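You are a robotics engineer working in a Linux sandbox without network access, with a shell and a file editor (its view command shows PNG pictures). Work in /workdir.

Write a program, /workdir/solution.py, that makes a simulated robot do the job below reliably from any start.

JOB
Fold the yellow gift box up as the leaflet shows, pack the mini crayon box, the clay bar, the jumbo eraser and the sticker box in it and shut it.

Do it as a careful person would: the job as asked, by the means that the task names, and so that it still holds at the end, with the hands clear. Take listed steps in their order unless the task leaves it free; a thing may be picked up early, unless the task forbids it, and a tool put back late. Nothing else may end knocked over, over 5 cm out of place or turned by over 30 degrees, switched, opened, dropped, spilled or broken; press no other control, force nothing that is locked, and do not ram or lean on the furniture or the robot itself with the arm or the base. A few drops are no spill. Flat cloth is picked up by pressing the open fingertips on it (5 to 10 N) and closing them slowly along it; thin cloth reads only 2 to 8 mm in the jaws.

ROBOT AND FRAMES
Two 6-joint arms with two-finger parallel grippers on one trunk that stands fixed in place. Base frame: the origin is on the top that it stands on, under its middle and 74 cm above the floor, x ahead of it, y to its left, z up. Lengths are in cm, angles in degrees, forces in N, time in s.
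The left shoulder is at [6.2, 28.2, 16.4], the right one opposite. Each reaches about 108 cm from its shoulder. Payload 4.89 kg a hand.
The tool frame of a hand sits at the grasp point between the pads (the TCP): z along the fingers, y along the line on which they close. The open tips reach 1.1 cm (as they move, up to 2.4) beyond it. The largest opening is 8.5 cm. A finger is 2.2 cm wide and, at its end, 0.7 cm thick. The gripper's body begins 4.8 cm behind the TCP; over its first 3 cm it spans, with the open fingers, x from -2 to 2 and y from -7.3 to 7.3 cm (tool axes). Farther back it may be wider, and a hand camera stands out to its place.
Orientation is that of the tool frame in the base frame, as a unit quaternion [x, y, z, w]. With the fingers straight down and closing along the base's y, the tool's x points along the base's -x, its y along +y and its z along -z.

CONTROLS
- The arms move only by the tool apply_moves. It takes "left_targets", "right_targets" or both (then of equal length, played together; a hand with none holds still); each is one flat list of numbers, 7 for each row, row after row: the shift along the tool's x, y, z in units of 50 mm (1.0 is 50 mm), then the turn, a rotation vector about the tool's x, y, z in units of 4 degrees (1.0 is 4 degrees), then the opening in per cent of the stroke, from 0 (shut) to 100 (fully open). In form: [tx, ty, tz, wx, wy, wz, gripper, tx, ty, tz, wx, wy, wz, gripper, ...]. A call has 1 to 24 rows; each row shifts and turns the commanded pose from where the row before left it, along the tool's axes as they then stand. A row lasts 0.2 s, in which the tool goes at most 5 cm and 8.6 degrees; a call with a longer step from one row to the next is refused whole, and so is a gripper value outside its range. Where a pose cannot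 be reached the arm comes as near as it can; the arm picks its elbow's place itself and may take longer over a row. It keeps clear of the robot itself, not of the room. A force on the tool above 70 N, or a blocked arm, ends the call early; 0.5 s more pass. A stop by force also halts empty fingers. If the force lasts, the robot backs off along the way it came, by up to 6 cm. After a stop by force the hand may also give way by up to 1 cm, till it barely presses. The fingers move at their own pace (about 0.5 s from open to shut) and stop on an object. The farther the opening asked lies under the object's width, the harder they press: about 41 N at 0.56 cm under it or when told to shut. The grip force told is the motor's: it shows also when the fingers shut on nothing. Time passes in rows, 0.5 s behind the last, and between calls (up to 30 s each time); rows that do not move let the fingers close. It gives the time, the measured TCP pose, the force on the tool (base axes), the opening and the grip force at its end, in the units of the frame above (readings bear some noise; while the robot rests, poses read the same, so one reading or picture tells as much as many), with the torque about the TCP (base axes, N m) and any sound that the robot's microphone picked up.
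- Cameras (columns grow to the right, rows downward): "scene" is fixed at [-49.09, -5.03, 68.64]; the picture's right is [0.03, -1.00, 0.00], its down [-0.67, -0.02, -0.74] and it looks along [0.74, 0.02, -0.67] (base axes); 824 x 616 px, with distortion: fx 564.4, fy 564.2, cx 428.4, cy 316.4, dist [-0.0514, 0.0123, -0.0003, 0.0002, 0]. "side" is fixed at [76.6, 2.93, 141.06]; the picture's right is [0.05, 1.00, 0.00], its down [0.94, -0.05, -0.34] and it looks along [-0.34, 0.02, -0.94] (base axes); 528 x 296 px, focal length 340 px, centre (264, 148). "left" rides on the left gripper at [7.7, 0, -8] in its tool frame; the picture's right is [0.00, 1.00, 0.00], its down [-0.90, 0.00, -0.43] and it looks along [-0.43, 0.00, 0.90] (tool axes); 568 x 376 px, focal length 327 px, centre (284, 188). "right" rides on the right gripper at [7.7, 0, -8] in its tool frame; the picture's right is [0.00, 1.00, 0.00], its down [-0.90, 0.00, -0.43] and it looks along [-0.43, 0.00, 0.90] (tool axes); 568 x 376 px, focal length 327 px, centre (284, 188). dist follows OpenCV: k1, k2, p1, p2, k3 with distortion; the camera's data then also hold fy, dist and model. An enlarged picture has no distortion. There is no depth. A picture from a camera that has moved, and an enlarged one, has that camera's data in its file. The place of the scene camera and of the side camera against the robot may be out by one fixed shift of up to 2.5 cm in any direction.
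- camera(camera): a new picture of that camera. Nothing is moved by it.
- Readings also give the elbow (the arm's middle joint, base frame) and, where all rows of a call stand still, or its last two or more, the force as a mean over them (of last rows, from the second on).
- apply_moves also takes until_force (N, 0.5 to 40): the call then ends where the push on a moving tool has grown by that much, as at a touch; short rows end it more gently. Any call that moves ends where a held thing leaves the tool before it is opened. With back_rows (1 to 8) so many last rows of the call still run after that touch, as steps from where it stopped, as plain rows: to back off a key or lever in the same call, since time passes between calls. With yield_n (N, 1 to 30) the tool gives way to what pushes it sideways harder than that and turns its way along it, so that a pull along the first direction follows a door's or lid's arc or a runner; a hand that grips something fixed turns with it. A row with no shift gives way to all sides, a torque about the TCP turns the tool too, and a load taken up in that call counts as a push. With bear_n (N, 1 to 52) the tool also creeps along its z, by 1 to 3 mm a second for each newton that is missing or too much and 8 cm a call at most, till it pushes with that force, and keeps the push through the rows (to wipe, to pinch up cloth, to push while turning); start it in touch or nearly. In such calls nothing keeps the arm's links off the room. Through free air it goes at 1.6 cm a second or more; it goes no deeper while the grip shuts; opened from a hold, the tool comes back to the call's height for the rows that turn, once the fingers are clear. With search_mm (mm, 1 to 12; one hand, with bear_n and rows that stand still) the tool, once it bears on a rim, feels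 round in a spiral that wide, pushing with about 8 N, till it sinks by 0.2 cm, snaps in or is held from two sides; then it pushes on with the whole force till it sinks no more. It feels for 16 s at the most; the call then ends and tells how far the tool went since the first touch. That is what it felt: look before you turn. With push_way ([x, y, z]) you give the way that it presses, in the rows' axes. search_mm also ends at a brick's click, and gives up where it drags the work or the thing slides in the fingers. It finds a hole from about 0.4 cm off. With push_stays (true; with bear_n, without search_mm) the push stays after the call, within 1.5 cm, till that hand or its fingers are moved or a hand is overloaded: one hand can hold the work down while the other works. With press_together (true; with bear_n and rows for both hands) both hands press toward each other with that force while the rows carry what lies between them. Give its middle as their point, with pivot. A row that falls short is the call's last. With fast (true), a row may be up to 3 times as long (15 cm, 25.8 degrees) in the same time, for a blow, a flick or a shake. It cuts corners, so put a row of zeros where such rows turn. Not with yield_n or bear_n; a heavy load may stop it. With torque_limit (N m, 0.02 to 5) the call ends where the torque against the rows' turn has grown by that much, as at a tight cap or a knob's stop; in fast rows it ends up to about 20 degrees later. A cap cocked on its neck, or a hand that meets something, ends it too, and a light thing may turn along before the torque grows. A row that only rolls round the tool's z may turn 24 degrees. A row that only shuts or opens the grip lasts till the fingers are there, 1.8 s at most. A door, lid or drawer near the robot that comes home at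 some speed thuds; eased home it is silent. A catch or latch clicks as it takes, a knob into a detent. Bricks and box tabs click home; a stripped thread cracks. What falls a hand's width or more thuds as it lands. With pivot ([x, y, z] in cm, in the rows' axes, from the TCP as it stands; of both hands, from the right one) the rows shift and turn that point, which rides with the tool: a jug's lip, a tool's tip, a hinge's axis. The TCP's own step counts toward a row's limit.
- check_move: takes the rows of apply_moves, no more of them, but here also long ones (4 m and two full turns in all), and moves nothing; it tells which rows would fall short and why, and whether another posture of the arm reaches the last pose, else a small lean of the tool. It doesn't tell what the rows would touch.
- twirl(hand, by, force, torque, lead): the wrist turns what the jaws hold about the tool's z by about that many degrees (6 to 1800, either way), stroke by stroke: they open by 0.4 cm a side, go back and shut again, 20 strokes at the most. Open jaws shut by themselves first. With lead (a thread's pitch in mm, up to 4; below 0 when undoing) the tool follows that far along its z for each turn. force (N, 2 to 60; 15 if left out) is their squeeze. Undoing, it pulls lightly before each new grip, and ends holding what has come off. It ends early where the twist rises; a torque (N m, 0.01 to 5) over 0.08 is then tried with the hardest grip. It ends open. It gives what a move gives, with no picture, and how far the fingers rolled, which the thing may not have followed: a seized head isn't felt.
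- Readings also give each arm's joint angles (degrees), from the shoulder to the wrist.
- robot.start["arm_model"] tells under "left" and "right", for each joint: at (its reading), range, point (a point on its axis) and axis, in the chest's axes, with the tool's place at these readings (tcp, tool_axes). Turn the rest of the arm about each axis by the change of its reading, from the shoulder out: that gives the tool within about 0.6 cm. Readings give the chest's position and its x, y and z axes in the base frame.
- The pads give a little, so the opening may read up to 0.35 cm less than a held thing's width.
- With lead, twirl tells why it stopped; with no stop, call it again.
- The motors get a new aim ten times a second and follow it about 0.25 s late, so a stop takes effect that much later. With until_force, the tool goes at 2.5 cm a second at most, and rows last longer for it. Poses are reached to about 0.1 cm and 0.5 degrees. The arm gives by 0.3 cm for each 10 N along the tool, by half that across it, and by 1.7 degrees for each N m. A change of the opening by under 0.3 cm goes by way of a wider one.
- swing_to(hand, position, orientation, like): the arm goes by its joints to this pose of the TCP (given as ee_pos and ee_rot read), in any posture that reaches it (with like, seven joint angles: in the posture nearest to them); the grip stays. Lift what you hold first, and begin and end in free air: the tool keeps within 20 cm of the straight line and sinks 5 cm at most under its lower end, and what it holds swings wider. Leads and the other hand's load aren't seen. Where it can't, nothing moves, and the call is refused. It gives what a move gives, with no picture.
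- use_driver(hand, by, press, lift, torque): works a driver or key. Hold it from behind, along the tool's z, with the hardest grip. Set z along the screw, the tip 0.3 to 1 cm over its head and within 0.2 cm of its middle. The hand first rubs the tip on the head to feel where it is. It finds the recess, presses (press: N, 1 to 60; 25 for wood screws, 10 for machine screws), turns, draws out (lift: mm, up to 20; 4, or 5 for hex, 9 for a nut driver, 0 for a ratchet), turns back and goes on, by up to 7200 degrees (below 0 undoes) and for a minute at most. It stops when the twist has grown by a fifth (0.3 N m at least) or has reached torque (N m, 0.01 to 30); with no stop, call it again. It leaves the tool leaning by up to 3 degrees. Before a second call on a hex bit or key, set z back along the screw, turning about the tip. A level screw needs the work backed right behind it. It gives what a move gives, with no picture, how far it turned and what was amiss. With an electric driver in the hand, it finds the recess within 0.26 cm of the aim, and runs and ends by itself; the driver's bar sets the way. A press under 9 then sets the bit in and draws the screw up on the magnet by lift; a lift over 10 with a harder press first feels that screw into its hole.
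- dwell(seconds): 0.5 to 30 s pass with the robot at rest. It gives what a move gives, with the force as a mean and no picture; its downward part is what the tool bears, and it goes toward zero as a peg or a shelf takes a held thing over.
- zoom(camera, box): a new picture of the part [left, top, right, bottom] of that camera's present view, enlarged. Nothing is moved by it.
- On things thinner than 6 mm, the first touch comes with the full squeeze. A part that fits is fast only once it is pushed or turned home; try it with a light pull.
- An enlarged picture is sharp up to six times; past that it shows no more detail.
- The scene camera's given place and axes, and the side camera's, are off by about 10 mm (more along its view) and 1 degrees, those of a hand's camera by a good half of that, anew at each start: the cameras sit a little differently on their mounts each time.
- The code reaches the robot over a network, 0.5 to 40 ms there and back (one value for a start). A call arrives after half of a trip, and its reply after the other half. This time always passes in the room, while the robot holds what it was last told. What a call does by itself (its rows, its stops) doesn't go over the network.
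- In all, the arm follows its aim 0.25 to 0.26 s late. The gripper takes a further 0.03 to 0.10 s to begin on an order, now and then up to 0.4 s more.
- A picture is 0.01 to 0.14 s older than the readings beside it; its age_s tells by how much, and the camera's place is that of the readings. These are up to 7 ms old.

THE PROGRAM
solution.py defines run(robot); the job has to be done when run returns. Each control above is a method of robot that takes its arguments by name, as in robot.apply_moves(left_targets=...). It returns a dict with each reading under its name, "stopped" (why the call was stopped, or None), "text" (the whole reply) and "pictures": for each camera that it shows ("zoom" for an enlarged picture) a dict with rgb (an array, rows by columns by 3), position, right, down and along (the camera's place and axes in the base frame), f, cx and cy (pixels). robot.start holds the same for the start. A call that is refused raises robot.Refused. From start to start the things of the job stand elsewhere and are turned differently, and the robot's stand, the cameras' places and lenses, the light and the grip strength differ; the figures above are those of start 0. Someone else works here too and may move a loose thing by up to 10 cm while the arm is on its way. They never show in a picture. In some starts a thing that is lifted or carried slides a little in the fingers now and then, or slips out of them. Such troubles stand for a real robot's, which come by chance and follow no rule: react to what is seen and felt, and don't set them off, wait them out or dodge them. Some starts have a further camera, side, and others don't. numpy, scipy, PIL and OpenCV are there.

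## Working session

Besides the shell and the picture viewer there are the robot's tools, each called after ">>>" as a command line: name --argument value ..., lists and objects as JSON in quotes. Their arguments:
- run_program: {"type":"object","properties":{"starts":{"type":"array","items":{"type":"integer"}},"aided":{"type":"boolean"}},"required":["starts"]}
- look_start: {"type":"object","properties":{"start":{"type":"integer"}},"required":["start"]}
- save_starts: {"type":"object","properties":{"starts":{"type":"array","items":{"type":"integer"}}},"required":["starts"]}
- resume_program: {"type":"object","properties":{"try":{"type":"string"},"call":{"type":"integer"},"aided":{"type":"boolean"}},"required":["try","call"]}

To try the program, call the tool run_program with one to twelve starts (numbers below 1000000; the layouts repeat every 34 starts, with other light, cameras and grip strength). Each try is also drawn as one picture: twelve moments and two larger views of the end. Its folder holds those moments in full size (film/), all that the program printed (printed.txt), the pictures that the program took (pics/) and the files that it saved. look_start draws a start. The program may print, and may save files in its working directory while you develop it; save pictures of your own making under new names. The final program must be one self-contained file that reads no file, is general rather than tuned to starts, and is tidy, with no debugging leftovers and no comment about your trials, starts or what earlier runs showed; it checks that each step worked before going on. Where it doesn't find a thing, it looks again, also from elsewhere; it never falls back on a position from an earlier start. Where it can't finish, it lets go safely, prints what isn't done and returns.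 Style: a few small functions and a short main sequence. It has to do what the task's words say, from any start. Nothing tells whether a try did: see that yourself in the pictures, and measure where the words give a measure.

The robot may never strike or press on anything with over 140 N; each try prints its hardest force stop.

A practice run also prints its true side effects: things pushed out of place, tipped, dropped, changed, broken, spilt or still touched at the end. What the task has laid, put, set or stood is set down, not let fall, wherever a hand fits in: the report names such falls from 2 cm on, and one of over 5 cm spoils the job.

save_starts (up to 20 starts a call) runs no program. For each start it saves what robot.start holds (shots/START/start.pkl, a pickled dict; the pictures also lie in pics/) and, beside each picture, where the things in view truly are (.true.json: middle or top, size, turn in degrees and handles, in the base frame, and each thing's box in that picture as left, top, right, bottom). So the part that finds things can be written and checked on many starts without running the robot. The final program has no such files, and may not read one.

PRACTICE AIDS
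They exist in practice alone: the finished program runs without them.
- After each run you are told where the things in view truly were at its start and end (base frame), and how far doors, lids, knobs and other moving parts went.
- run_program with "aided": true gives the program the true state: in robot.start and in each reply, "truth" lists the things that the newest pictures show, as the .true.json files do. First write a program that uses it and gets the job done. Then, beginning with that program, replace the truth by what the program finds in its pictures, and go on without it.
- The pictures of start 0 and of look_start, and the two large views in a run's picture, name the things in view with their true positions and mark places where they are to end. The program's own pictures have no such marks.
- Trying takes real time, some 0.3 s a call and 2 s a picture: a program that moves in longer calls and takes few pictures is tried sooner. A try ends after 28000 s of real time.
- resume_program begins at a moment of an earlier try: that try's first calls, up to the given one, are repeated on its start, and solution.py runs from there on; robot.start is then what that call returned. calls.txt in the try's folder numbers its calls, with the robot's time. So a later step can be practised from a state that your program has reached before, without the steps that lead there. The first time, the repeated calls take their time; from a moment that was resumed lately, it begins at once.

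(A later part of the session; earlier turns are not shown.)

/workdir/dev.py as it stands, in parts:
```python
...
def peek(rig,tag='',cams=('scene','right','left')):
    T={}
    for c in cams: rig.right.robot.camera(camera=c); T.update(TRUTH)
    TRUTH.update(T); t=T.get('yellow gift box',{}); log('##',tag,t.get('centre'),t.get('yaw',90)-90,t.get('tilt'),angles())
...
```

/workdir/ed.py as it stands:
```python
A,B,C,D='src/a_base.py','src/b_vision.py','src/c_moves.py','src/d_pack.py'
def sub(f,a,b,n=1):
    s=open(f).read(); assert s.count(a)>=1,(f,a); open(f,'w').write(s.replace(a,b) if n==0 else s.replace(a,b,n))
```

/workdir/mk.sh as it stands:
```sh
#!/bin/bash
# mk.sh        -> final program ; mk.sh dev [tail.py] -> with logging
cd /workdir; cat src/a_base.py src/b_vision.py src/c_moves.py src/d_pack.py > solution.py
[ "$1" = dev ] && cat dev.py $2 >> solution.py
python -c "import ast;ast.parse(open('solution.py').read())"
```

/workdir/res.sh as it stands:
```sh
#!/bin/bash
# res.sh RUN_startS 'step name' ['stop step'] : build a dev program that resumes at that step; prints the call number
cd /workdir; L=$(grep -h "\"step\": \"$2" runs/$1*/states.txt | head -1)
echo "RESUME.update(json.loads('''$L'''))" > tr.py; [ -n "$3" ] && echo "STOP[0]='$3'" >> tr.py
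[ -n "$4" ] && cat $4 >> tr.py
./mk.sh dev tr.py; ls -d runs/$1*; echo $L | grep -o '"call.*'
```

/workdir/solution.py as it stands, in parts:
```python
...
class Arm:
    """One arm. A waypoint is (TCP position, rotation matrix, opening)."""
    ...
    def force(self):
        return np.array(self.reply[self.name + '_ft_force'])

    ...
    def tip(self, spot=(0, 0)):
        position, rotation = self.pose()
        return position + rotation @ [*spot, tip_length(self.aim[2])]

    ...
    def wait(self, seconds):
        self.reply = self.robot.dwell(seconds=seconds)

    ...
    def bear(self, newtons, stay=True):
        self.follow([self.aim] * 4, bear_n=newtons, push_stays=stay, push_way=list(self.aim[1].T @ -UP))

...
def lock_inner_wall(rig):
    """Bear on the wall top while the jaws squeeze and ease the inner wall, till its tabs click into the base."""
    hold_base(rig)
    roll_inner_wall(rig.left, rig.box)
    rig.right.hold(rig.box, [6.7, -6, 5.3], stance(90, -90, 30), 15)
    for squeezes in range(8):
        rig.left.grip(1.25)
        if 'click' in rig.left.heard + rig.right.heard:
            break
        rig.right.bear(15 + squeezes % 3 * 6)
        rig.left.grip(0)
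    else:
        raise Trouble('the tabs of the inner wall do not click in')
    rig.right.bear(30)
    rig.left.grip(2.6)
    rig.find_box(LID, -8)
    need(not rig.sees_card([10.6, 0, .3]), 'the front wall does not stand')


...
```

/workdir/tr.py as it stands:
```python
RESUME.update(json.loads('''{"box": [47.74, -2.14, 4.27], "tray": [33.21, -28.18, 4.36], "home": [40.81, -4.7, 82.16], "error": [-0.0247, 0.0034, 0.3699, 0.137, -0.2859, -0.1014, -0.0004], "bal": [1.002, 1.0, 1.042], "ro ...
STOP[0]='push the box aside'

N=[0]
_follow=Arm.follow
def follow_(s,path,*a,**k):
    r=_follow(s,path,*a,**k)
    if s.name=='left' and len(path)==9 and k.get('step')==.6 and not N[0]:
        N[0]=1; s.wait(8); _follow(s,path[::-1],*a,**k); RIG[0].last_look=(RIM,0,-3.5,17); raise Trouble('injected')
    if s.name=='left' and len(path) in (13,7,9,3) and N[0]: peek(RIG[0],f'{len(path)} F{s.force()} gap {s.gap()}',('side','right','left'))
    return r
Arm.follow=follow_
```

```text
truly, at the end (base frame, cm): yellow gift box middle [17.7, 12.5, 0.2], turned 61.0 degrees; mini crayon box middle [16.1, 16.0, 1.2], turned 61.0 degrees; yellow gift box inside top [17.5, 12.6, 0.3], turned 61.0 degrees; clay bar middle [17.4, 7.6, 1.2], turned 61.0 degrees; jumbo eraser middle [12.4, 9.9, 1.1], turned 61.0 degrees; sticker box middle [21.5, 13.9, 1.2], turned 60.0 degrees; yellow gift box right front ear middle [26.4, 14.3, 2.5], turned to 89.6 degrees (shut 90.0, open 0.0); yellow gift box right side middle [21.8, 20.1, 2.6], turned to 90.2 degrees (shut 90.0, open 0.0); yellow gift box right lid wing middle [21.2, 19.9, 3.1], turned to 93.0 degrees (shut 90.0, open 0.0); yellow gift box wall top middle [23.7, 9.3, 4.9], turned to 92.3 degrees (shut 90.0, open 0.0); yellow gift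 box front wall middle [24.0, 9.1, 2.6], turned to 89.4 degrees (shut 90.0, open 0.0); yellow gift box lid flap middle [23.0, 9.7, 2.9], turned to 86.6 degrees (shut 90.0, open 0.0); yellow gift box inner wall middle [23.4, 9.4, 2.6], turned to 86.8 degrees (shut 90.0, open 0.0); yellow gift box lid middle [17.0, 12.9, 4.9], turned to 93.0 degrees (shut 90.0, open 0.0); yellow gift box right back ear middle [14.5, 21.0, 2.5], turned to 89.4 degrees (shut 90.0, open 0.0); yellow gift box left front ear middle [20.9, 4.2, 2.6], turned to 89.6 degrees (shut 90.0, open 0.0)
truly, parts that move: yellow gift box inner wall turns from 90 (shut) to 0 (open) degrees: 0 at the start, -2.1 to 110.4 on the way, 86.8 at the end; yellow gift box wall top turns from 90 (shut) to 0 (open) degrees: -0 at the start, -0 to 97.6 on the way, 92.3 at the end; yellow gift box left front ear turns from 90 (shut) to 0 (open) degrees: -0 at the start, -52 to 144.1 on the way, 89.6 at the end; yellow gift box front wall turns from 90 (shut) to 0 (open) degrees: -0 at the start, -0.4 to 90.6 on the way, 89.4 at the end; yellow gift box right front ear turns from 90 (shut) to 0 (open) degrees: -0 at the start, -35.3 to 141.6 on the way, 89.6 at the end; yellow gift box left side turns from 90 (shut) to 0 (open) degrees: 0 at the start, 0 to 152.7 on the way, 89.7 at the end; yellow gift box left back ear turns from 90 (shut) to 0 (open) degrees: 0 at the start, -52 to 154.7 on the way, 89.4 at the end; yellow gift box left lid wing turns from 90 (shut) to 0 (open) degrees: 0 at the start, 0 to 154.6 on the way, 89.6 at the end
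The box is folded, packed and shut.

start 145: the program ran to its end; ended at 928 s after 463 calls; force stops 0; side effects: none; picture: runs/077_start145/film.png
truly, at the start (base frame, cm): yellow gift box middle [16.8, 12.9, 0.2], turned 159.0 degrees; mini crayon box middle [46.3, -3.7, 1.3], turned -150.0 degrees; yellow gift box inside top [16.7, 12.8, 0.3], turned 159.0 degrees; clay bar middle [38.4, -8.2, 1.3], turned -150.0 degrees; jumbo eraser middle [42.5, 3.0, 1.2], turned -150.0 degrees; sticker box middle [34.6, -1.5, 1.3], turned -150.0 degrees; blue goods tray middle [40.5, -2.7, 0.6], turned -150.0 degrees; yellow gift box left front ear middle [30.6, 18.0, 0.2], turned to -0.0 degrees (shut 90.0, open 0.0); yellow gift box inner wall middle [22.2, 26.9, 0.2], turned to 0.0 degrees (shut 90.0, open 0.0)
truly, at the end (base frame, cm): yellow gift box middle [17.6, 12.3, 0.2], turned 62.0 degrees; mini crayon box middle [16.2, 15.8, 1.2], turned 62.0 degrees; yellow gift box inside top [17.4, 12.4, 0.3], turned 62.0 degrees; clay bar middle [17.3, 7.5, 1.2], turned 62.0 degrees; jumbo eraser middle [12.4, 9.9, 1.1], turned 62.0 degrees; sticker box middle [21.4, 13.5, 1.2], turned 61.0 degrees; yellow gift box right side middle [21.6, 20.0, 2.6], turned to 90.1 degrees (shut 90.0, open 0.0); yellow gift box right lid wing middle [21.0, 19.8, 3.0], turned to 90.5 degrees (shut 90.0, open 0.0); yellow gift box wall top middle [23.6, 9.1, 5.0], turned to 89.3 degrees (shut 90.0, open 0.0); yellow gift box front wall middle [23.9, 9.0, 2.6], turned to 89.4 degrees (shut 90.0, open 0.0); yellow gift box lid flap middle [22.9, 9.5, 2.8], turned to 86.3 degrees (shut 90.0, open 0.0); yellow gift box inner wall middle [23.3, 9.3, 2.6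], turned to 89.8 degrees (shut 90.0, open 0.0); yellow gift box lid middle [16.9, 12.6, 4.9], turned to 93.4 degrees (shut 90.0, open 0.0); yellow gift box right back ear middle [14.3, 20.8, 2.5], turned to 89.4 degrees (shut 90.0, open 0.0); blue goods tray middle [40.7, -2.8, 0.6], turned -151.0 degrees; yellow gift box left front ear middle [21.0, 4.1, 2.6], turned to 89.6 degrees (shut 90.0, open 0.0)
truly, parts that move: yellow gift box left front ear turns from 90 (shut) to 0 (open) degrees: -0 at the start, -43.5 to 141.1 on the way, 89.6 at the end; yellow gift box inner wall turns from 90 (shut) to 0 (open) degrees: 0 at the start, -1.3 to 110.5 on the way, 89.8 at the end; yellow gift box wall top turns from 90 (shut) to 0 (open) degrees: -0 at the start, -0.4 to 97.4 on the way, 89.3 at the end; yellow gift box front wall turns from 90 (shut) to 0 (open) degrees: -0 at the start, -0.6 to 90.5 on the way, 89.4 at the end; yellow gift box left side turns from 90 (shut) to 0 (open) degrees: 0 at the start, 0 to 150.4 on the way, 89.7 at the end; yellow gift box right front ear turns from 90 (shut) to 0 (open) degrees: -0 at the start, -56.4 to 140.5 on the way, 89.6 at the end; yellow gift box left back ear turns from 90 (shut) to 0 (open) degrees: 0 at the start, -43.5 to 155.3 on the way, 89.4 at the end; yellow gift box left lid wing turns from 90 (shut) to 0 (open) degrees: 0 at the start, 0 to 155.3 on the way, 90 at the end
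The box is folded, packed and shut.

start 146: the program ran to its end; ended at 945 s after 472 calls; force stops 0; side effects: none; picture: runs/077_start146/film.png
truly, at the start (base frame, cm): yellow gift box middle [7.6, 17.4, 0.2], turned 174.0 degrees; mini crayon box middle [33.1, -0.1, 1.3], turned 116.0 degrees; yellow gift box inside top [7.6, 17.2, 0.3], turned 174.0 degrees; clay bar middle [29.1, 8.0, 1.3], turned 116.0 degrees; jumbo eraser middle [40.0, 3.3, 1.2], turned 116.0 degrees; sticker box middle [36.0, 11.4, 1.3], turned 116.0 degrees; blue goods tray middle [34.4, 5.6, 0.6], turned 116.0 degrees; yellow gift box left back ear middle [17.6, 6.7, 0.2], turned to 0.0 degrees (shut 90.0, open 0.0); yellow gift box left side middle [18.6, 16.2, 0.2], turned to 0.0 degrees (shut 90.0, open 0.0); yellow gift box left lid wing middle [15.6, -2.5, 0.2], turned to 0.0 degrees (shut 90.0, open 0.0)
truly, at the end (base frame, cm): yellow gift box middle [8.9, 16.6, 0.2], turned 62.0 degrees; mini crayon box middle [7.5, 20.3, 1.2], turned 62.0 degrees; yellow gift box inside top [8.8, 16.7, 0.3], turned 62.0 degrees; clay bar middle [8.6, 11.8, 1.2], turned 62.0 degrees; jumbo eraser middle [3.5, 14.2, 1.1], turned 62.0 degrees; sticker box middle [12.8, 17.9, 1.2], turned 62.0 degrees; blue goods tray middle [34.4, 5.5, 0.6], turned 116.0 degrees; yellow gift box right side middle [13.0, 24.3, 2.6], turned to 90.2 degrees (shut 90.0, open 0.0); yellow gift box wall top middle [15.0, 13.4, 5.0], turned to 88.8 degrees (shut 90.0, open 0.0); yellow gift box front wall middle [15.3, 13.3, 2.6], turned to 89.4 degrees (shut 90.0, open 0.0); yellow gift box inner wall middle [14.7, 13.6, 2.6], turned to 90.4 degrees (shut 90.0, open 0.0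); yellow gift box lid flap middle [14.3, 13.8, 3.0], turned to 86.8 degrees (shut 90.0, open 0.0); yellow gift box lid middle [8.3, 17.0, 4.9], turned to 92.8 degrees (shut 90.0, open 0.0); yellow gift box left front ear middle [12.3, 8.4, 2.6], turned to 89.6 degrees (shut 90.0, open 0.0); yellow gift box right back ear middle [5.6, 25.1, 2.5], turned to 89.4 degrees (shut 90.0, open 0.0)
truly, parts that move: yellow gift box left back ear turns from 90 (shut) to 0 (open) degrees: 0 at the start, -31.7 to 154.3 on the way, 89.4 at the end; yellow gift box left side turns from 90 (shut) to 0 (open) degrees: 0 at the start, 0 to 147.6 on the way, 89.7 at the end; yellow gift box left lid wing turns from 90 (shut) to 0 (open) degrees: 0 at the start, 0 to 157.6 on the way, 91.5 at the end; yellow gift box left front ear turns from 90 (shut) to 0 (open) degrees: -0 at the start, -31.8 to 140.1 on the way, 89.6 at the end; yellow gift box inner wall turns from 90 (shut) to 0 (open) degrees: 0 at the start, -1.7 to 110.5 on the way, 90.4 at the end; yellow gift box wall top turns from 90 (shut) to 0 (open) degrees: -0 at the start, -0.7 to 97.9 on the way, 88.8 at the end; yellow gift box front wall turns from 90 (shut) to 0 (open) degrees: -0 at the start, -2 to 90.6 on the way, 89.4 at the end; yellow gift box lid turns from 90 (shut) to 0 (open) degrees: 0 at the start, -0.3 to 92.8 on the way, 92.8 at the end
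The box is folded, packed and shut.

start 147: the program ran to its end; ended at 936 s after 475 calls; force stops 0; side effects: none; picture: runs/077_start147/film.png
truly, at the start (base frame, cm): yellow gift box middle [14.2, 11.7, 0.2], turned 150.0 degrees; mini crayon box middle [46.1, -8.5, 1.3], turned 125.0 degrees; yellow gift box inside top [14.1, 11.5, 0.3], turned 150.0 degrees; clay bar middle [40.9, -1.1, 1.3], turned 125.0 degrees; jumbo eraser middle [52.4, -4.1, 1.2], turned 125.0 degrees; sticker box middle [47.3, 3.3, 1.3], turned 125.0 degrees; blue goods tray middle [46.5, -2.7, 0.6], turned 125.0 degrees
truly, at the end (base frame, cm): yellow gift box middle [21.9, 10.0, 0.2], turned 62.0 degrees; mini crayon box middle [20.7, 13.4, 1.2], turned 62.0 degrees; yellow gift box inside top [21.8, 10.1, 0.3], turned 62.0 degrees; clay bar middle [21.9, 4.9, 1.2], turned 62.0 degrees; jumbo eraser middle [16.4, 7.4, 1.1], turned 62.0 degrees; sticker box middle [25.9, 11.0, 1.2], turned 62.0 degrees; yellow gift box right side middle [26.0, 17.6, 2.6], turned to 90.4 degrees (shut 90.0, open 0.0); yellow gift box right lid wing middle [25.4, 17.3, 3.1], turned to 92.7 degrees (shut 90.0, open 0.0); yellow gift box right front ear middle [30.6, 11.8, 2.5], turned to 89.6 degrees (shut 90.0, open 0.0); yellow gift box wall top middle [28.0, 6.7, 5.0], turned to 91.0 degrees (shut 90.0, open 0.0); yellow gift box right back ear middle [18.7, 18.4, 2.5], turned to 89.4 degrees (shut 90.0, open 0.0); yellow gift box lid flap middle [27.2, 7.1, 2.9], turned to 86.6 degrees (shut 90.0, open 0.0); yellow gift box front wall middle [28.2, 6.6, 2.6], turned to 89.4 degrees (shut 90.0, open 0.0); yellow gift box inner wall middle [27.6, 6.9, 2.6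], turned to 88.1 degrees (shut 90.0, open 0.0); yellow gift box lid middle [21.3, 10.3, 4.9], turned to 93.0 degrees (shut 90.0, open 0.0); yellow gift box back wall middle [15.5, 13.4, 2.6], turned to 87.4 degrees (shut 90.0, open 0.0)
truly, parts that move: yellow gift box left front ear turns from 90 (shut) to 0 (open) degrees: -0 at the start, -53.2 to 139.7 on the way, 89.6 at the end; yellow gift box inner wall turns from 90 (shut) to 0 (open) degrees: 0 at the start, -2.1 to 115.6 on the way, 88.1 at the end; yellow gift box wall top turns from 90 (shut) to 0 (open) degrees: -0 at the start, -0 to 97.4 on the way, 91 at the end; yellow gift box front wall turns from 90 (shut) to 0 (open) degrees: -0 at the start, -0.1 to 90.5 on the way, 89.4 at the end; yellow gift box left side turns from 90 (shut) to 0 (open) degrees: 0 at the start, 0 to 153.1 on the way, 89.5 at the end; yellow gift box right front ear turns from 90 (shut) to 0 (open) degrees: -0 at the start, -43.9 to 139.7 on the way, 89.6 at the end; yellow gift box left back ear turns from 90 (shut) to 0 (open) degrees: 0 at the start, -53.2 to 158.2 on the way, 89.4 at the end; yellow gift box left lid wing turns from 90 (shut) to 0 (open) degrees: 0 at the start, 0 to 156.2 on the way, 90.8 at the end
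The box is folded, packed and shut.

start 148: the program ran to its end; ended at 905 s after 455 calls; force stops 0; side effects: none; picture: runs/077_start148/film.png
truly, at the start (base frame, cm): yellow gift box middle [22.7, 19.2, 0.2], turned 127.0 degrees; mini crayon box middle [46.3, -16.7, 1.3], turned -128.0 degrees; yellow gift box inside top [22.6, 19.1, 0.3], turned 127.0 degrees; clay bar middle [40.7, -23.8, 1.3], turned -128.0 degrees; jumbo eraser middle [40.2, -12.0, 1.2], turned -128.0 degrees; sticker box middle [34.7, -19.0, 1.3], turned -128.0 degrees; yellow gift box left front ear middle [37.2, 16.2, 0.2], turned to -0.0 degrees (shut 90.0, open 0.0); yellow gift box inner wall middle [34.8, 28.2, 0.2], turned to -0.0 degrees (shut 90.0, open 0.0); yellow gift box wall top middle [32.6, 26.6, 0.2], turned to -0.0 degrees (shut 90.0, open 0.0); blue goods tray middle [40.6, -18.0, 0.6], turned -128.0 degrees; yellow gift box front wall middle [30.4, 24.9, 0.2], turned to -0.0 degrees (shut 90.0, open 0.0); yellow gift box left side middle [29.4, 10.3, 0.2], turned to 0.0 degrees (shut 90.0, open 0.0)
truly, at the end (base frame, cm): yellow gift box middle [25.5, 7.9, 0.2], turned 66.0 degrees; mini crayon box middle [23.8, 11.3, 1.2], turned 67.0 degrees; yellow gift box inside top [25.4, 8.0, 0.3], turned 66.0 degrees; clay bar middle [26.0, 2.8, 1.2], turned 67.0 degrees; jumbo eraser middle [20.3, 5.2, 1.1], turned 66.0 degrees; sticker box middle [29.2, 9.6, 1.2], turned 66.0 degrees; yellow gift box right side middle [29.0, 15.8, 2.6], turned to 90.0 degrees (shut 90.0, open 0.0); yellow gift box right lid wing middle [28.4, 15.5, 3.1], turned to 93.2 degrees (shut 90.0, open 0.0); yellow gift box right front ear middle [34.1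, 10.4, 2.6], turned to 89.6 degrees (shut 90.0, open 0.0); yellow gift box wall top middle [31.8, 5.1, 5.0], turned to 85.6 degrees (shut 90.0, open 0.0); yellow gift box right back ear middle [21.7, 16.1, 2.5], turned to 89.4 degrees (shut 90.0, open 0.0); yellow gift box lid middle [24.9, 8.2, 4.9], turned to 92.7 degrees (shut 90.0, open 0.0); yellow gift box lid flap middle [31.1, 5.5, 3.0], turned to 86.9 degrees (shut 90.0, open 0.0); yellow gift box inner wall middle [31.5, 5.3, 2.6], turned to 93.6 degrees (shut 90.0, open 0.0); yellow gift box front wall middle [32.1, 5.0, 2.6], turned to 89.4 degrees (shut 90.0, open 0.0); blue goods tray middle [40.7, -18.0, 0.6], turned -128.0 degrees
truly, parts that move: yellow gift box left front ear turns from 90 (shut) to 0 (open) degrees: -0 at the start, -48.7 to 139 on the way, 89.6 at the end; yellow gift box inner wall turns from 90 (shut) to 0 (open) degrees: -0 at the start, -0 to 123.5 on the way, 93.6 at the end; yellow gift box wall top turns from 90 (shut) to 0 (open) degrees: -0 at the start, -0 to 85.9 on the way, 85.6 at the end; yellow gift box front wall turns from 90 (shut) to 0 (open) degrees: -0 at the start, -0.1 to 90.7 on the way, 89.4 at the end; yellow gift box left side turns from 90 (shut) to 0 (open) degrees: 0 at the start, 0 to 151.8 on the way, 89.2 at the end; yellow gift box right front ear turns from 90 (shut) to 0 (open) degrees: -0 at the start, -51.1 to 140.8 on the way, 89.6 at the end; yellow gift box right side turns from 90 (shut) to 0 (open) degrees: 0 at the start, 0 to 152.5 on the way, 90 at the end; yellow gift box back wall turns from 90 (shut) to 0 (open) degrees: -0 at the start, -1.3 to 87.4 on the way, 87.4 at the end
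The box is folded, packed and shut.

start 149: the program ran to its end; ended at 899 s after 456 calls; force stops 0; side effects: none; picture: runs/077_start149/film.png
truly, at the start (base frame, cm): yellow gift box middle [18.0, 19.1, 0.2], turned 96.0 degrees; mini crayon box middle [43.6, -17.0, 1.3], turned -180.0 degrees; yellow gift box inside top [17.8, 19.1, 0.3], turned 96.0 degrees; clay bar middle [34.6, -17.1, 1.3], turned -180.0 degrees; jumbo eraser middle [43.6, -9.3, 1.2], turned -180.0 degrees; sticker box middle [34.6, -9.4, 1.3], turned -180.0 degrees; yellow gift box inner wall middle [32.9, 20.8, 0.2], turned to -0.0 degrees (shut 90.0, open 0.0); blue goods tray middle [39.1, -13.3, 0.6], turned -180.0 degrees; yellow gift box wall top middle [30.2, 20.5, 0.2], turned to -0.0 degrees (shut 90.0, open 0.0); yellow gift box right front ear middle [26.5, 31.2, 0.2], turned to -0.0 degrees (shut 90.0, open 0.0); yellow gift box front wall middle [27.5, 20.2, 0.2], turned to -0.0 degrees (shut 90.0, open 0.0)
truly, at the end (base frame, cm): yellow gift box middle [23.4, 8.4, 0.2], turned 70.0 degrees; mini crayon box middle [21.5, 11.9, 1.2], turned 70.0 degrees; yellow gift box inside top [23.3, 8.5, 0.3], turned 70.0 degrees; clay bar middle [23.8, 3.4, 1.2], turned 69.0 degrees; jumbo eraser middle [18.3, 5.4, 1.1], turned 70.0 degrees; sticker box middle [26.9, 10.4, 1.2], turned 69.0 degrees; yellow gift box right side middle [26.4, 16.5, 2.6], turned to 90.1 degrees (shut 90.0, open 0.0); yellow gift box right front ear middle [31.8, 11.4, 2.6], turned to 89.6 degrees (shut 90.0, open 0.0); yellow gift box right lid wing middle [25.9, 16.2, 3.0], turned to 91.0 degrees (shut 90.0, open 0.0); yellow gift box wall top middle [29.8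, 6.0, 5.0], turned to 87.0 degrees (shut 90.0, open 0.0); yellow gift box front wall middle [30.2, 5.9, 2.6], turned to 89.4 degrees (shut 90.0, open 0.0); yellow gift box lid flap middle [29.1, 6.3, 2.8], turned to 86.2 degrees (shut 90.0, open 0.0); yellow gift box inner wall middle [29.5, 6.1, 2.6], turned to 92.2 degrees (shut 90.0, open 0.0); yellow gift box right back ear middle [19.1, 16.4, 2.5], turned to 89.4 degrees (shut 90.0, open 0.0); yellow gift box lid middle [22.8, 8.6, 4.9], turned to 93.4 degrees (shut 90.0, open 0.0); blue goods tray middle [39.1, -13.3, 0.6], turned -180.0 degrees
truly, parts that move: yellow gift box inner wall turns from 90 (shut) to 0 (open) degrees: -0 at the start, -2.8 to 112.3 on the way, 92.2 at the end; yellow gift box wall top turns from 90 (shut) to 0 (open) degrees: -0 at the start, -0 to 97.7 on the way, 87 at the end; yellow gift box right front ear turns from 90 (shut) to 0 (open) degrees: -0 at the start, -28.2 to 142.6 on the way, 89.6 at the end; yellow gift box front wall turns from 90 (shut) to 0 (open) degrees: -0 at the start, -0.1 to 90.6 on the way, 89.4 at the end; yellow gift box left front ear turns from 90 (shut) to 0 (open) degrees: -0 at the start, -54.4 to 142.3 on the way, 89.6 at the end; yellow gift box right side turns from 90 (shut) to 0 (open) degrees: 0 at the start, 0 to 146.8 on the way, 90.1 at the end; yellow gift box left side turns from 90 (shut) to 0 (open) degrees: 0 at the start, 0 to 153.4 on the way, 89.6 at the end; yellow gift box right back ear turns from 90 (shut) to 0 (open) degrees: 0 at the start, -28.1 to 156.9 on the way, 89.4 at the end
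The box is folded, packed and shut.

start 150: the program ran to its end; ended at 913 s after 462 calls; force stops 0; side effects: none; picture: runs/077_start150/film.png
truly, at the start (base frame, cm): yellow gift box middle [13.9, 22.9, 0.2], turned 139.0 degrees; mini crayon box middle [25.6, -9.4, 1.3], turned 44.0 degrees; yellow gift box inside top [13.8, 22.8, 0.3], turned 139.0 degrees; clay bar middle [32.0, -3.2, 1.3], turned 44.0 degrees; jumbo eraser middle [30.9, -15.0, 1.2], turned 44.0 degrees; sticker box middle [37.4, -8.7, 1.3], turned 44.0 degrees; blue goods tray middle [31.4, -8.9, 0.6], turned 44.0 degrees; yellow gift box left front ear middle [28.6, 23.0, 0.2], turned to -0.0 degrees (shut 90.0, open 0.0); yellow gift box left side middle [22.3, 15.7, 0.2], turned to 0.0 degrees (shut 90.0, open 0.0); yellow gift box inner wall middle [23.7, 34.3, 0.2], turned to -0.0 degrees (shut 90.0, open 0.0); yellow gift box wall top middle [22.0, 32.2, 0.2], turned to -0.0 degrees (shut 90.0, open 0.0); yellow gift box front wall middle [20.2, 30.1, 0.2], turned to -0.0 degrees (shut 90.0, open 0.0)
truly, at the end (base frame, cm): yellow gift box middle [17.4, 12.0, 0.2], turned 62.0 degrees; mini crayon box middle [15.8, 15.7, 1.2], turned -117.0 degrees; yellow gift box inside top [17.2, 12.1, 0.3], turned 62.0 degrees; clay bar middle [17.0, 7.3, 1.2], turned -118.0 degrees; jumbo eraser middle [11.8, 9.5, 1.1], turned -118.0 degrees; sticker box middle [21.2, 13.2, 1.2], turned -118.0 degrees; yellow gift box right front ear middle [26.1, 13.9, 2.5], turned to 89.6 degrees (shut 90.0, open 0.0); yellow gift box right side middle [21.4, 19.7, 2.6], turned to 90.1 degrees (shut 90.0, open 0.0); yellow gift box right lid wing middle [20.8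, 19.5, 3.0], turned to 90.8 degrees (shut 90.0, open 0.0); yellow gift box wall top middle [23.5, 8.9, 5.0], turned to 88.0 degrees (shut 90.0, open 0.0); yellow gift box front wall middle [23.7, 8.7, 2.6], turned to 89.4 degrees (shut 90.0, open 0.0); yellow gift box inner wall middle [23.1, 9.0, 2.6], turned to 91.1 degrees (shut 90.0, open 0.0); yellow gift box lid flap middle [22.7, 9.2, 2.8], turned to 86.3 degrees (shut 90.0, open 0.0); yellow gift box lid middle [16.8, 12.4, 4.9], turned to 93.3 degrees (shut 90.0, open 0.0); yellow gift box right back ear middle [14.1, 20.5, 2.5], turned to 89.4 degrees (shut 90.0, open 0.0); blue goods tray middle [31.4, -9.1, 0.6], turned 44.0 degrees
truly, parts that move: yellow gift box left front ear turns from 90 (shut) to 0 (open) degrees: -0 at the start, -52.5 to 141.4 on the way, 89.6 at the end; yellow gift box left side turns from 90 (shut) to 0 (open) degrees: 0 at the start, 0 to 152.8 on the way, 89.7 at the end; yellow gift box inner wall turns from 90 (shut) to 0 (open) degrees: -0 at the start, -2.5 to 116.2 on the way, 91.1 at the end; yellow gift box wall top turns from 90 (shut) to 0 (open) degrees: -0 at the start, -0 to 97.6 on the way, 88 at the end; yellow gift box front wall turns from 90 (shut) to 0 (open) degrees: -0 at the start, -0.2 to 90.6 on the way, 89.4 at the end; yellow gift box right front ear turns from 90 (shut) to 0 (open) degrees: -0 at the start, -43.2 to 141.3 on the way, 89.6 at the end; yellow gift box left back ear turns from 90 (shut) to 0 (open) degrees: 0 at the start, -52.5 to 158.5 on the way, 89.4 at the end; yellow gift box right side turns from 90 (shut) to 0 (open) degrees: 0 at the start, 0 to 150.3 on the way, 90.1 at the end
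The box is folded, packed and shut.

start 151: the program ran to its end; ended at 942 s after 469 calls; force stops 0; side effects: none; picture: runs/077_start151/film.png
truly, at the start (base frame, cm): yellow gift box middle [13.9, 19.8, 0.2], turned 130.0 degrees; mini crayon box middle [44.9, -10.1, 1.3], turned -117.0 degrees; yellow gift box inside top [13.8, 19.6, 0.3], turned 130.0 degrees; clay bar middle [40.9, -18.1, 1.3], turned -117.0 degrees; jumbo eraser middle [38.0, -6.6, 1.2], turned -117.0 degrees; sticker box middle [34.0, -14.7, 1.3], turned -117.0 degrees; blue goods tray middle [39.6, -12.4, 0.6], turned -117.0 degrees; yellow gift box left front ear middle [28.5, 17.6, 0.2], turned to -0.0 degrees (shut 90.0, open 0.0); yellow gift box inner wall middle [25.3, 29.5, 0.2], turned to -0.0 degrees (shut 90.0, open 0.0); yellow gift box wall top middle [23.3, 27.7, 0.2], turned to -0.0 degrees (shut 90.0, open 0.0); yellow gift box front wall middle [21.2, 26.0, 0.2], turned to -0.0 degrees (shut 90.0, open 0.0)
truly, at the end (base frame, cm): yellow gift box middle [23.7, 8.8, 0.2], turned 66.0 degrees; mini crayon box middle [21.9, 12.3, 1.2], turned 67.0 degrees; yellow gift box inside top [23.6, 8.9, 0.3], turned 66.0 degrees; clay bar middle [23.8, 3.8, 1.2], turned 66.0 degrees; jumbo eraser middle [18.7, 6.1, 1.1], turned 67.0 degrees; sticker box middle [27.5, 10.5, 1.2], turned 66.0 degrees; yellow gift box right side middle [27.2, 16.7, 2.6], turned to 90.1 degrees (shut 90.0, open 0.0); yellow gift box right lid wing middle [26.6, 16.5, 3.1], turned to 90.7 degrees (shut 90.0, open 0.0); yellow gift box right front ear middle [32.3, 11.3, 2.6], turned to 89.6 degrees (shut 90.0, open 0.0); yellow gift box wall top middle [30.0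, 6.1, 5.0], turned to 89.3 degrees (shut 90.0, open 0.0); yellow gift box right back ear middle [19.8, 17.0, 2.5], turned to 89.4 degrees (shut 90.0, open 0.0); yellow gift box lid flap middle [29.2, 6.4, 2.9], turned to 86.6 degrees (shut 90.0, open 0.0); yellow gift box front wall middle [30.3, 5.9, 2.6], turned to 89.4 degrees (shut 90.0, open 0.0); yellow gift box inner wall middle [29.7, 6.2, 2.6], turned to 89.8 degrees (shut 90.0, open 0.0); yellow gift box lid middle [23.1, 9.1, 4.9], turned to 93.1 degrees (shut 90.0, open 0.0); blue goods tray middle [39.4, -12.4, 0.6], turned -117.0 degrees
truly, parts that move: yellow gift box left front ear turns from 90 (shut) to 0 (open) degrees: -0 at the start, -51 to 143.5 on the way, 89.6 at the end; yellow gift box inner wall turns from 90 (shut) to 0 (open) degrees: -0 at the start, -3.1 to 109.5 on the way, 89.8 at the end; yellow gift box wall top turns from 90 (shut) to 0 (open) degrees: -0 at the start, -0 to 98.3 on the way, 89.3 at the end; yellow gift box front wall turns from 90 (shut) to 0 (open) degrees: -0 at the start, -0.4 to 90.6 on the way, 89.4 at the end; yellow gift box left side turns from 90 (shut) to 0 (open) degrees: 0 at the start, 0 to 152.4 on the way, 90.1 at the end; yellow gift box right front ear turns from 90 (shut) to 0 (open) degrees: -0 at the start, -40.1 to 141.5 on the way, 89.6 at the end; yellow gift box right side turns from 90 (shut) to 0 (open) degrees: 0 at the start, 0 to 149.6 on the way, 90.1 at the end; yellow gift box left back ear turns from 90 (shut) to 0 (open) degrees: 0 at the start, -51 to 154.2 on the way, 89.4 at the end
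The box is folded, packed and shut.

start 152: the program ran to its end; ended at 893 s after 449 calls; force stops 0; side effects: none; picture: runs/077_start152/film.png
truly, at the start (base frame, cm): yellow gift box middle [10.9, 14.8, 0.2], turned 123.0 degrees; mini crayon box middle [33.3, -19.8, 1.3], turned 50.0 degrees; yellow gift box inside top [10.8, 14.7, 0.3], turned 123.0 degrees; clay bar middle [39.0, -12.8, 1.3], turned 50.0 degrees; jumbo eraser middle [39.2, -24.7, 1.2], turned 50.0 degrees; sticker box middle [44.9, -17.8, 1.3], turned 50.0 degrees; blue goods tray middle [39.0, -18.7, 0.6], turned 50.0 degrees; yellow gift box left front ear middle [25.1, 10.8, 0.2], turned to -0.0 degrees (shut 90.0, open 0.0)
truly, at the end (base frame, cm): yellow gift box middle [25.5, 7.7, 0.2], turned 68.0 degrees; mini crayon box middle [23.7, 11.2, 1.2], turned -112.0 degrees; yellow gift box inside top [25.4, 7.8, 0.3], turned 68.0 degrees; clay bar middle [25.8, 3.0, 1.2], turned -112.0 degrees; jumbo eraser middle [20.5, 5.0, 1.1], turned -112.0 degrees; sticker box middle [29.3, 9.6, 1.2], turned -112.0 degrees; yellow gift box right side middle [28.8, 15.7, 2.6], turned to 90.2 degrees (shut 90.0, open 0.0); yellow gift box right lid wing middle [28.2, 15.5, 3.1], turned to 88.1 degrees (shut 90.0, open 0.0); yellow gift box right front ear middle [34.0, 10.5, 2.5], turned to 89.6 degrees (shut 90.0, open 0.0); yellow gift box wall top middle [31.9, 5.2, 4.9], turned to 94.3 degrees (shut 90.0, open 0.0); yellow gift box right back ear middle [21.4, 15.8, 2.5], turned to 89.4 degrees (shut 90.0, open 0.0); yellow gift box lid flap middle [31.1, 5.5, 2.9], turned to 86.7 degrees (shut 90.0, open 0.0); blue goods tray middle [39.1, -18.6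, 0.6], turned 51.0 degrees; yellow gift box front wall middle [32.2, 5.0, 2.6], turned to 89.4 degrees (shut 90.0, open 0.0); yellow gift box inner wall middle [31.6, 5.3, 2.5], turned to 84.8 degrees (shut 90.0, open 0.0); yellow gift box lid middle [24.9, 8.0, 4.9], turned to 92.9 degrees (shut 90.0, open 0.0)
truly, parts that move: yellow gift box left front ear turns from 90 (shut) to 0 (open) degrees: -0 at the start, -51.8 to 139.5 on the way, 89.6 at the end; yellow gift box inner wall turns from 90 (shut) to 0 (open) degrees: 0 at the start, -3.3 to 108.9 on the way, 84.8 at the end; yellow gift box wall top turns from 90 (shut) to 0 (open) degrees: -0 at the start, -0 to 97.6 on the way, 94.3 at the end; yellow gift box front wall turns from 90 (shut) to 0 (open) degrees: -0 at the start, -0.1 to 90.6 on the way, 89.4 at the end; yellow gift box right front ear turns from 90 (shut) to 0 (open) degrees: -0 at the start, -40.7 to 141.4 on the way, 89.6 at the end; yellow gift box left side turns from 90 (shut) to 0 (open) degrees: 0 at the start, 0 to 152.7 on the way, 89.7 at the end; yellow gift box left back ear turns from 90 (shut) to 0 (open) degrees: 0 at the start, -51.8 to 155.2 on the way, 89.4 at the end; yellow gift box left lid wing turns from 90 (shut) to 0 (open) degrees: 0 at the start, 0 to 158.4 on the way, 92.1 at the end
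The box is folded, packed and shut.
```

```bash
cd /workdir; cp solution.py solution_077.py
cat > t_lock.py <<'E'

_bear=Arm.bear
def bear_(s,n,*a,**k):
    _bear(s,n,*a,**k)
    if n==30:
        peek(RIG[0],f'30 {s.tip()[2]:.2f} {s.force()}',('left','right'))
        for f in (37,44,50):
            _bear(s,f); peek(RIG[0],f'{f} {s.tip()[2]:.2f} {s.force()}',('left','right'))
        s.wait(4); peek(RIG[0],f'wait {s.tip()[2]:.2f} {s.force()}',('left','right'))
Arm.bear=bear_
E
./res.sh 070_start19 'lock the inner' 'fold in the back ears' t_lock.py
```

```text
runs/070_start19
"call": 163}
```

View /workdir/runs/077_start137/film.png

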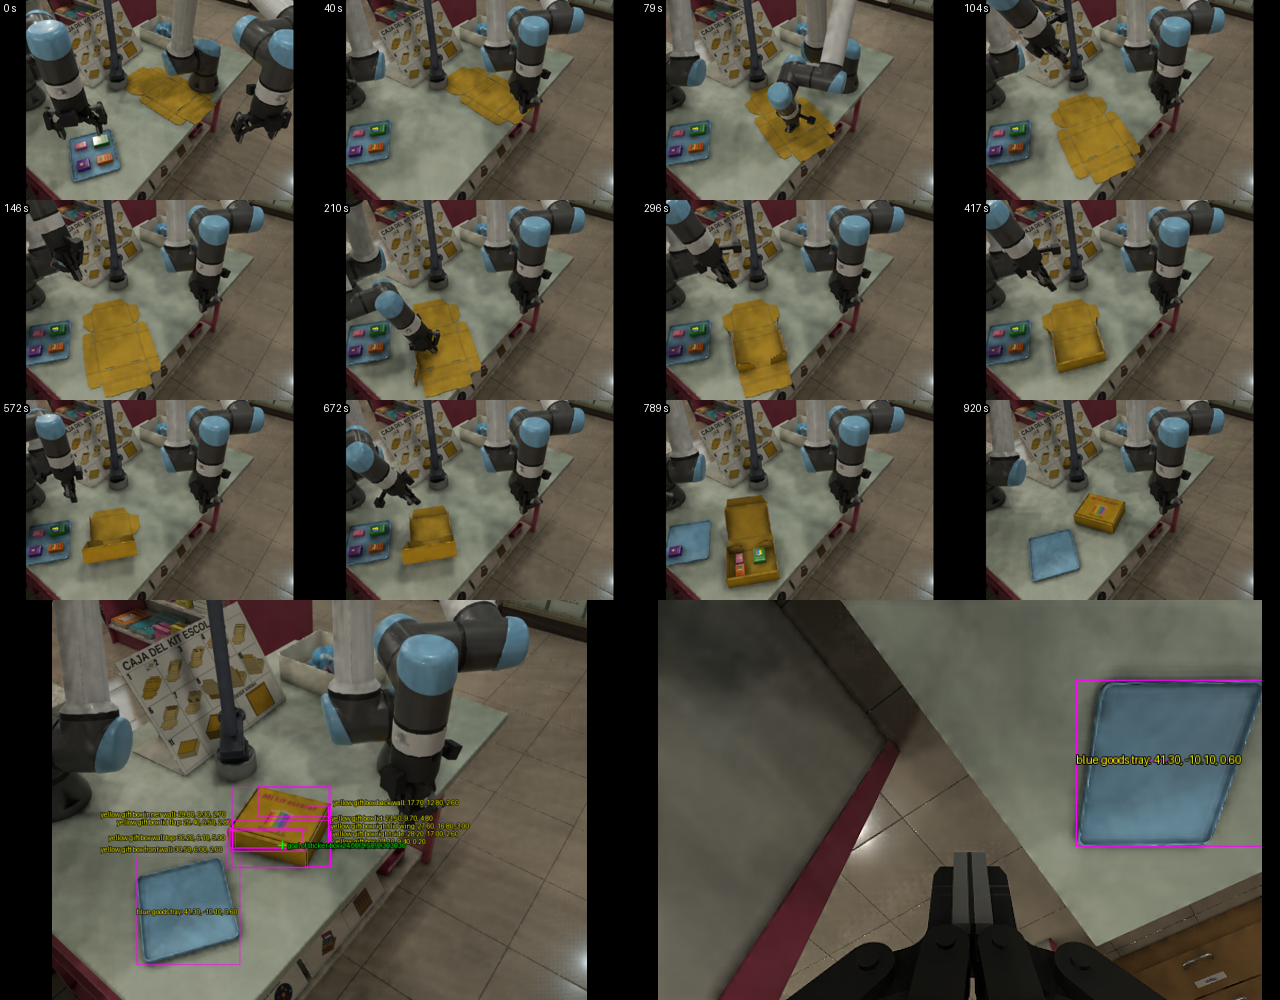

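>>> resume_program --try "070_start19" --call 163 --aided true

```text
start 19: the program ran to its end; ended at 376 s after 49 calls; force stops 0; side effects: kit tray was pushed out of place; picture: runs/078_start19/film.png
truly, at the start (base frame, cm): yellow gift box middle [21.2, 7.2, 0.2], turned 100.0 degrees; mini crayon box middle [57.4, -4.0, 1.3], turned -68.0 degrees; yellow gift box inside top [21.0, 7.1, 0.3], turned 100.0 degrees; clay bar middle [60.8, -12.3, 1.3], turned -68.0 degrees; jumbo eraser middle [50.2, -6.9, 1.2], turned -68.0 degrees; sticker box middle [53.7, -15.2, 1.3], turned -68.0 degrees; blue goods tray middle [55.6, -9.5, 0.6], turned -68.0 degrees; yellow gift box inner wall middle [35.9, 9.9, 0.2], turned to 0.0 degrees (shut 90.0, open 0.0); yellow gift box wall top middle [33.3, 9.4, 0.2], turned to -0.0 degrees (shut 90.0, open 0.0); yellow gift box right front ear middle [28.8, 19.8, 0.2], turned to -0.0 degrees (shut 90.0, open 0.0); yellow gift box front wall middle [30.6, 8.9, 0.2], turned to -0.0 degrees (shut 90.0, open 0.0)
truly, at the end (base frame, cm): yellow gift box middle [42.6, -1.5, 0.2], turned 99.0 degrees; mini crayon box middle [28.2, -24.8, 1.3], turned 4.0 degrees; yellow gift box inside top [42.5, -1.5, 0.3], turned 99.0 degrees; clay bar middle [37.2, -24.2, 1.3], turned 4.0 degrees; jumbo eraser middle [28.7, -32.5, 1.2], turned 4.0 degrees; sticker box middle [37.7, -31.9, 1.3], turned 4.0 degrees; yellow gift box left back ear middle [35.2, -12.9, 2.6], turned to -31.0 degrees (shut 90.0, open 0.0); yellow gift box left side middle [44.0, -10.1, 2.6], turned to 89.7 degrees (shut 90.0, open 0.0); yellow gift box wall top middle [49.4, -0.4, 4.9], turned to 92.9 degrees (shut 90.0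, open 0.0); yellow gift box back wall middle [33.2, -3.0, 0.2], turned to -0.4 degrees (shut 90.0, open 0.0); yellow gift box right back ear middle [31.8, 6.3, 2.6], turned to -16.3 degrees (shut 90.0, open 0.0); yellow gift box right side middle [41.3, 7.0, 2.6], turned to 89.7 degrees (shut 90.0, open 0.0); yellow gift box left front ear middle [50.3, -6.1, 2.6], turned to 89.6 degrees (shut 90.0, open 0.0); yellow gift box inner wall middle [49.0, -0.5, 2.6], turned to 86.3 degrees (shut 90.0, open 0.0); yellow gift box front wall middle [49.7, -0.4, 2.6], turned to 89.4 degrees (shut 90.0, open 0.0); yellow gift box lid middle [24.2, -4.5, 0.2], turned to 0.3 degrees (shut 90.0, open 0.0)
truly, parts that move: yellow gift box inner wall turns from 90 (shut) to 0 (open) degrees: 0 at the start, 0 to 124.9 on the way, 86.3 at the end; yellow gift box wall top turns from 90 (shut) to 0 (open) degrees: -0 at the start, -0 to 94.4 on the way, 92.9 at the end; yellow gift box right front ear turns from 90 (shut) to 0 (open) degrees: -0 at the start, -36 to 143.1 on the way, 89.6 at the end; yellow gift box front wall turns from 90 (shut) to 0 (open) degrees: -0 at the start, -0.1 to 90.6 on the way, 89.4 at the end; yellow gift box right side turns from 90 (shut) to 0 (open) degrees: 0 at the start, 0 to 148.6 on the way, 89.7 at the end; yellow gift box left front ear turns from 90 (shut) to 0 (open) degrees: -0 at the start, -59.8 to 142.1 on the way, 89.6 at the end; yellow gift box right back ear turns from 90 (shut) to 0 (open) degrees: 0 at the start, -35.9 to 0.3 on the way, -16.3 at the end; yellow gift box left side turns from 90 (shut) to 0 (open) degrees: 0 at the start, 0 to 155 on the way, 89.7 at the end
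partial trial ended
```

```bash
cd /workdir; d=$(ls -d runs/*_start19 | tail -1); cat $d/log.txt | cut -c1-170; cp solution_077.py solution.py
```

```text
* lock the inner wall @ 163 260s
roll_inner_wall @ 167 266s
  !! 188 t353 ['heard: click, click']
## 30 5.65 [-2.1 -0.8 29. ] [42.5, -1.3, 0.2] 9.0 1 F=90 I=98 Lbe=-31 Lfe=90 Ls=89 Rbe=-16 Rfe=90 Rs=89 T=81
## 37 5.61 [-1.9 -1.1 36. ] [42.5, -1.3, 0.3] 9.0 1 F=90 I=95 Lbe=-31 Lfe=90 Ls=89 Rbe=-16 Rfe=90 Rs=89 T=84
## 44 5.56 [-2.5 -0.8 43.8] [42.5, -1.3, 0.4] 9.0 2 F=90 I=91 Lbe=-31 Lfe=90 Ls=89 Rbe=-16 Rfe=90 Rs=89 T=90
## 50 5.54 [-3.9 -1.4 51.7] [42.5, -1.4, 0.4] 9.0 2 F=90 I=89 Lbe=-31 Lfe=90 Ls=89 Rbe=-16 Rfe=90 Rs=89 T=91
  dwell 201 [2.0, 0.3, -0.8] [-2.5, -1.2, 50.7]
## wait 5.54 [-2.5 -1.2 50.7] [42.5, -1.4, 0.4] 9.0 2 F=90 I=87 Lbe=-31 Lfe=90 Ls=90 Rbe=-16 Rfe=90 Rs=90 T=94
 find 212 lid [42.52 -1.55  8.72] err [-0.09 -0.03] -0.3 F=89 I=86 Lbe=-31 Lfe=90 Ls=90 Rbe=-16 Rs=90 T=93 
 sees [-0.16]  F=89 I=86 Lbe=-31 Lfe=90 Ls=90 Rbe=-16 Rs=90 T=93
  q1 [29.4, 32.9]
```

```bash
cd /workdir; python - <<'E'
from ed import *
sub(C,"    rig.right.bear(30)\n","    rig.right.bear(42)\n")
E
./mk.sh; diff solution.py solution_077.py; cp solution.py solution_079.py
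```

```text
737c737
<     rig.right.bear(42)
---
>     rig.right.bear(30)
```

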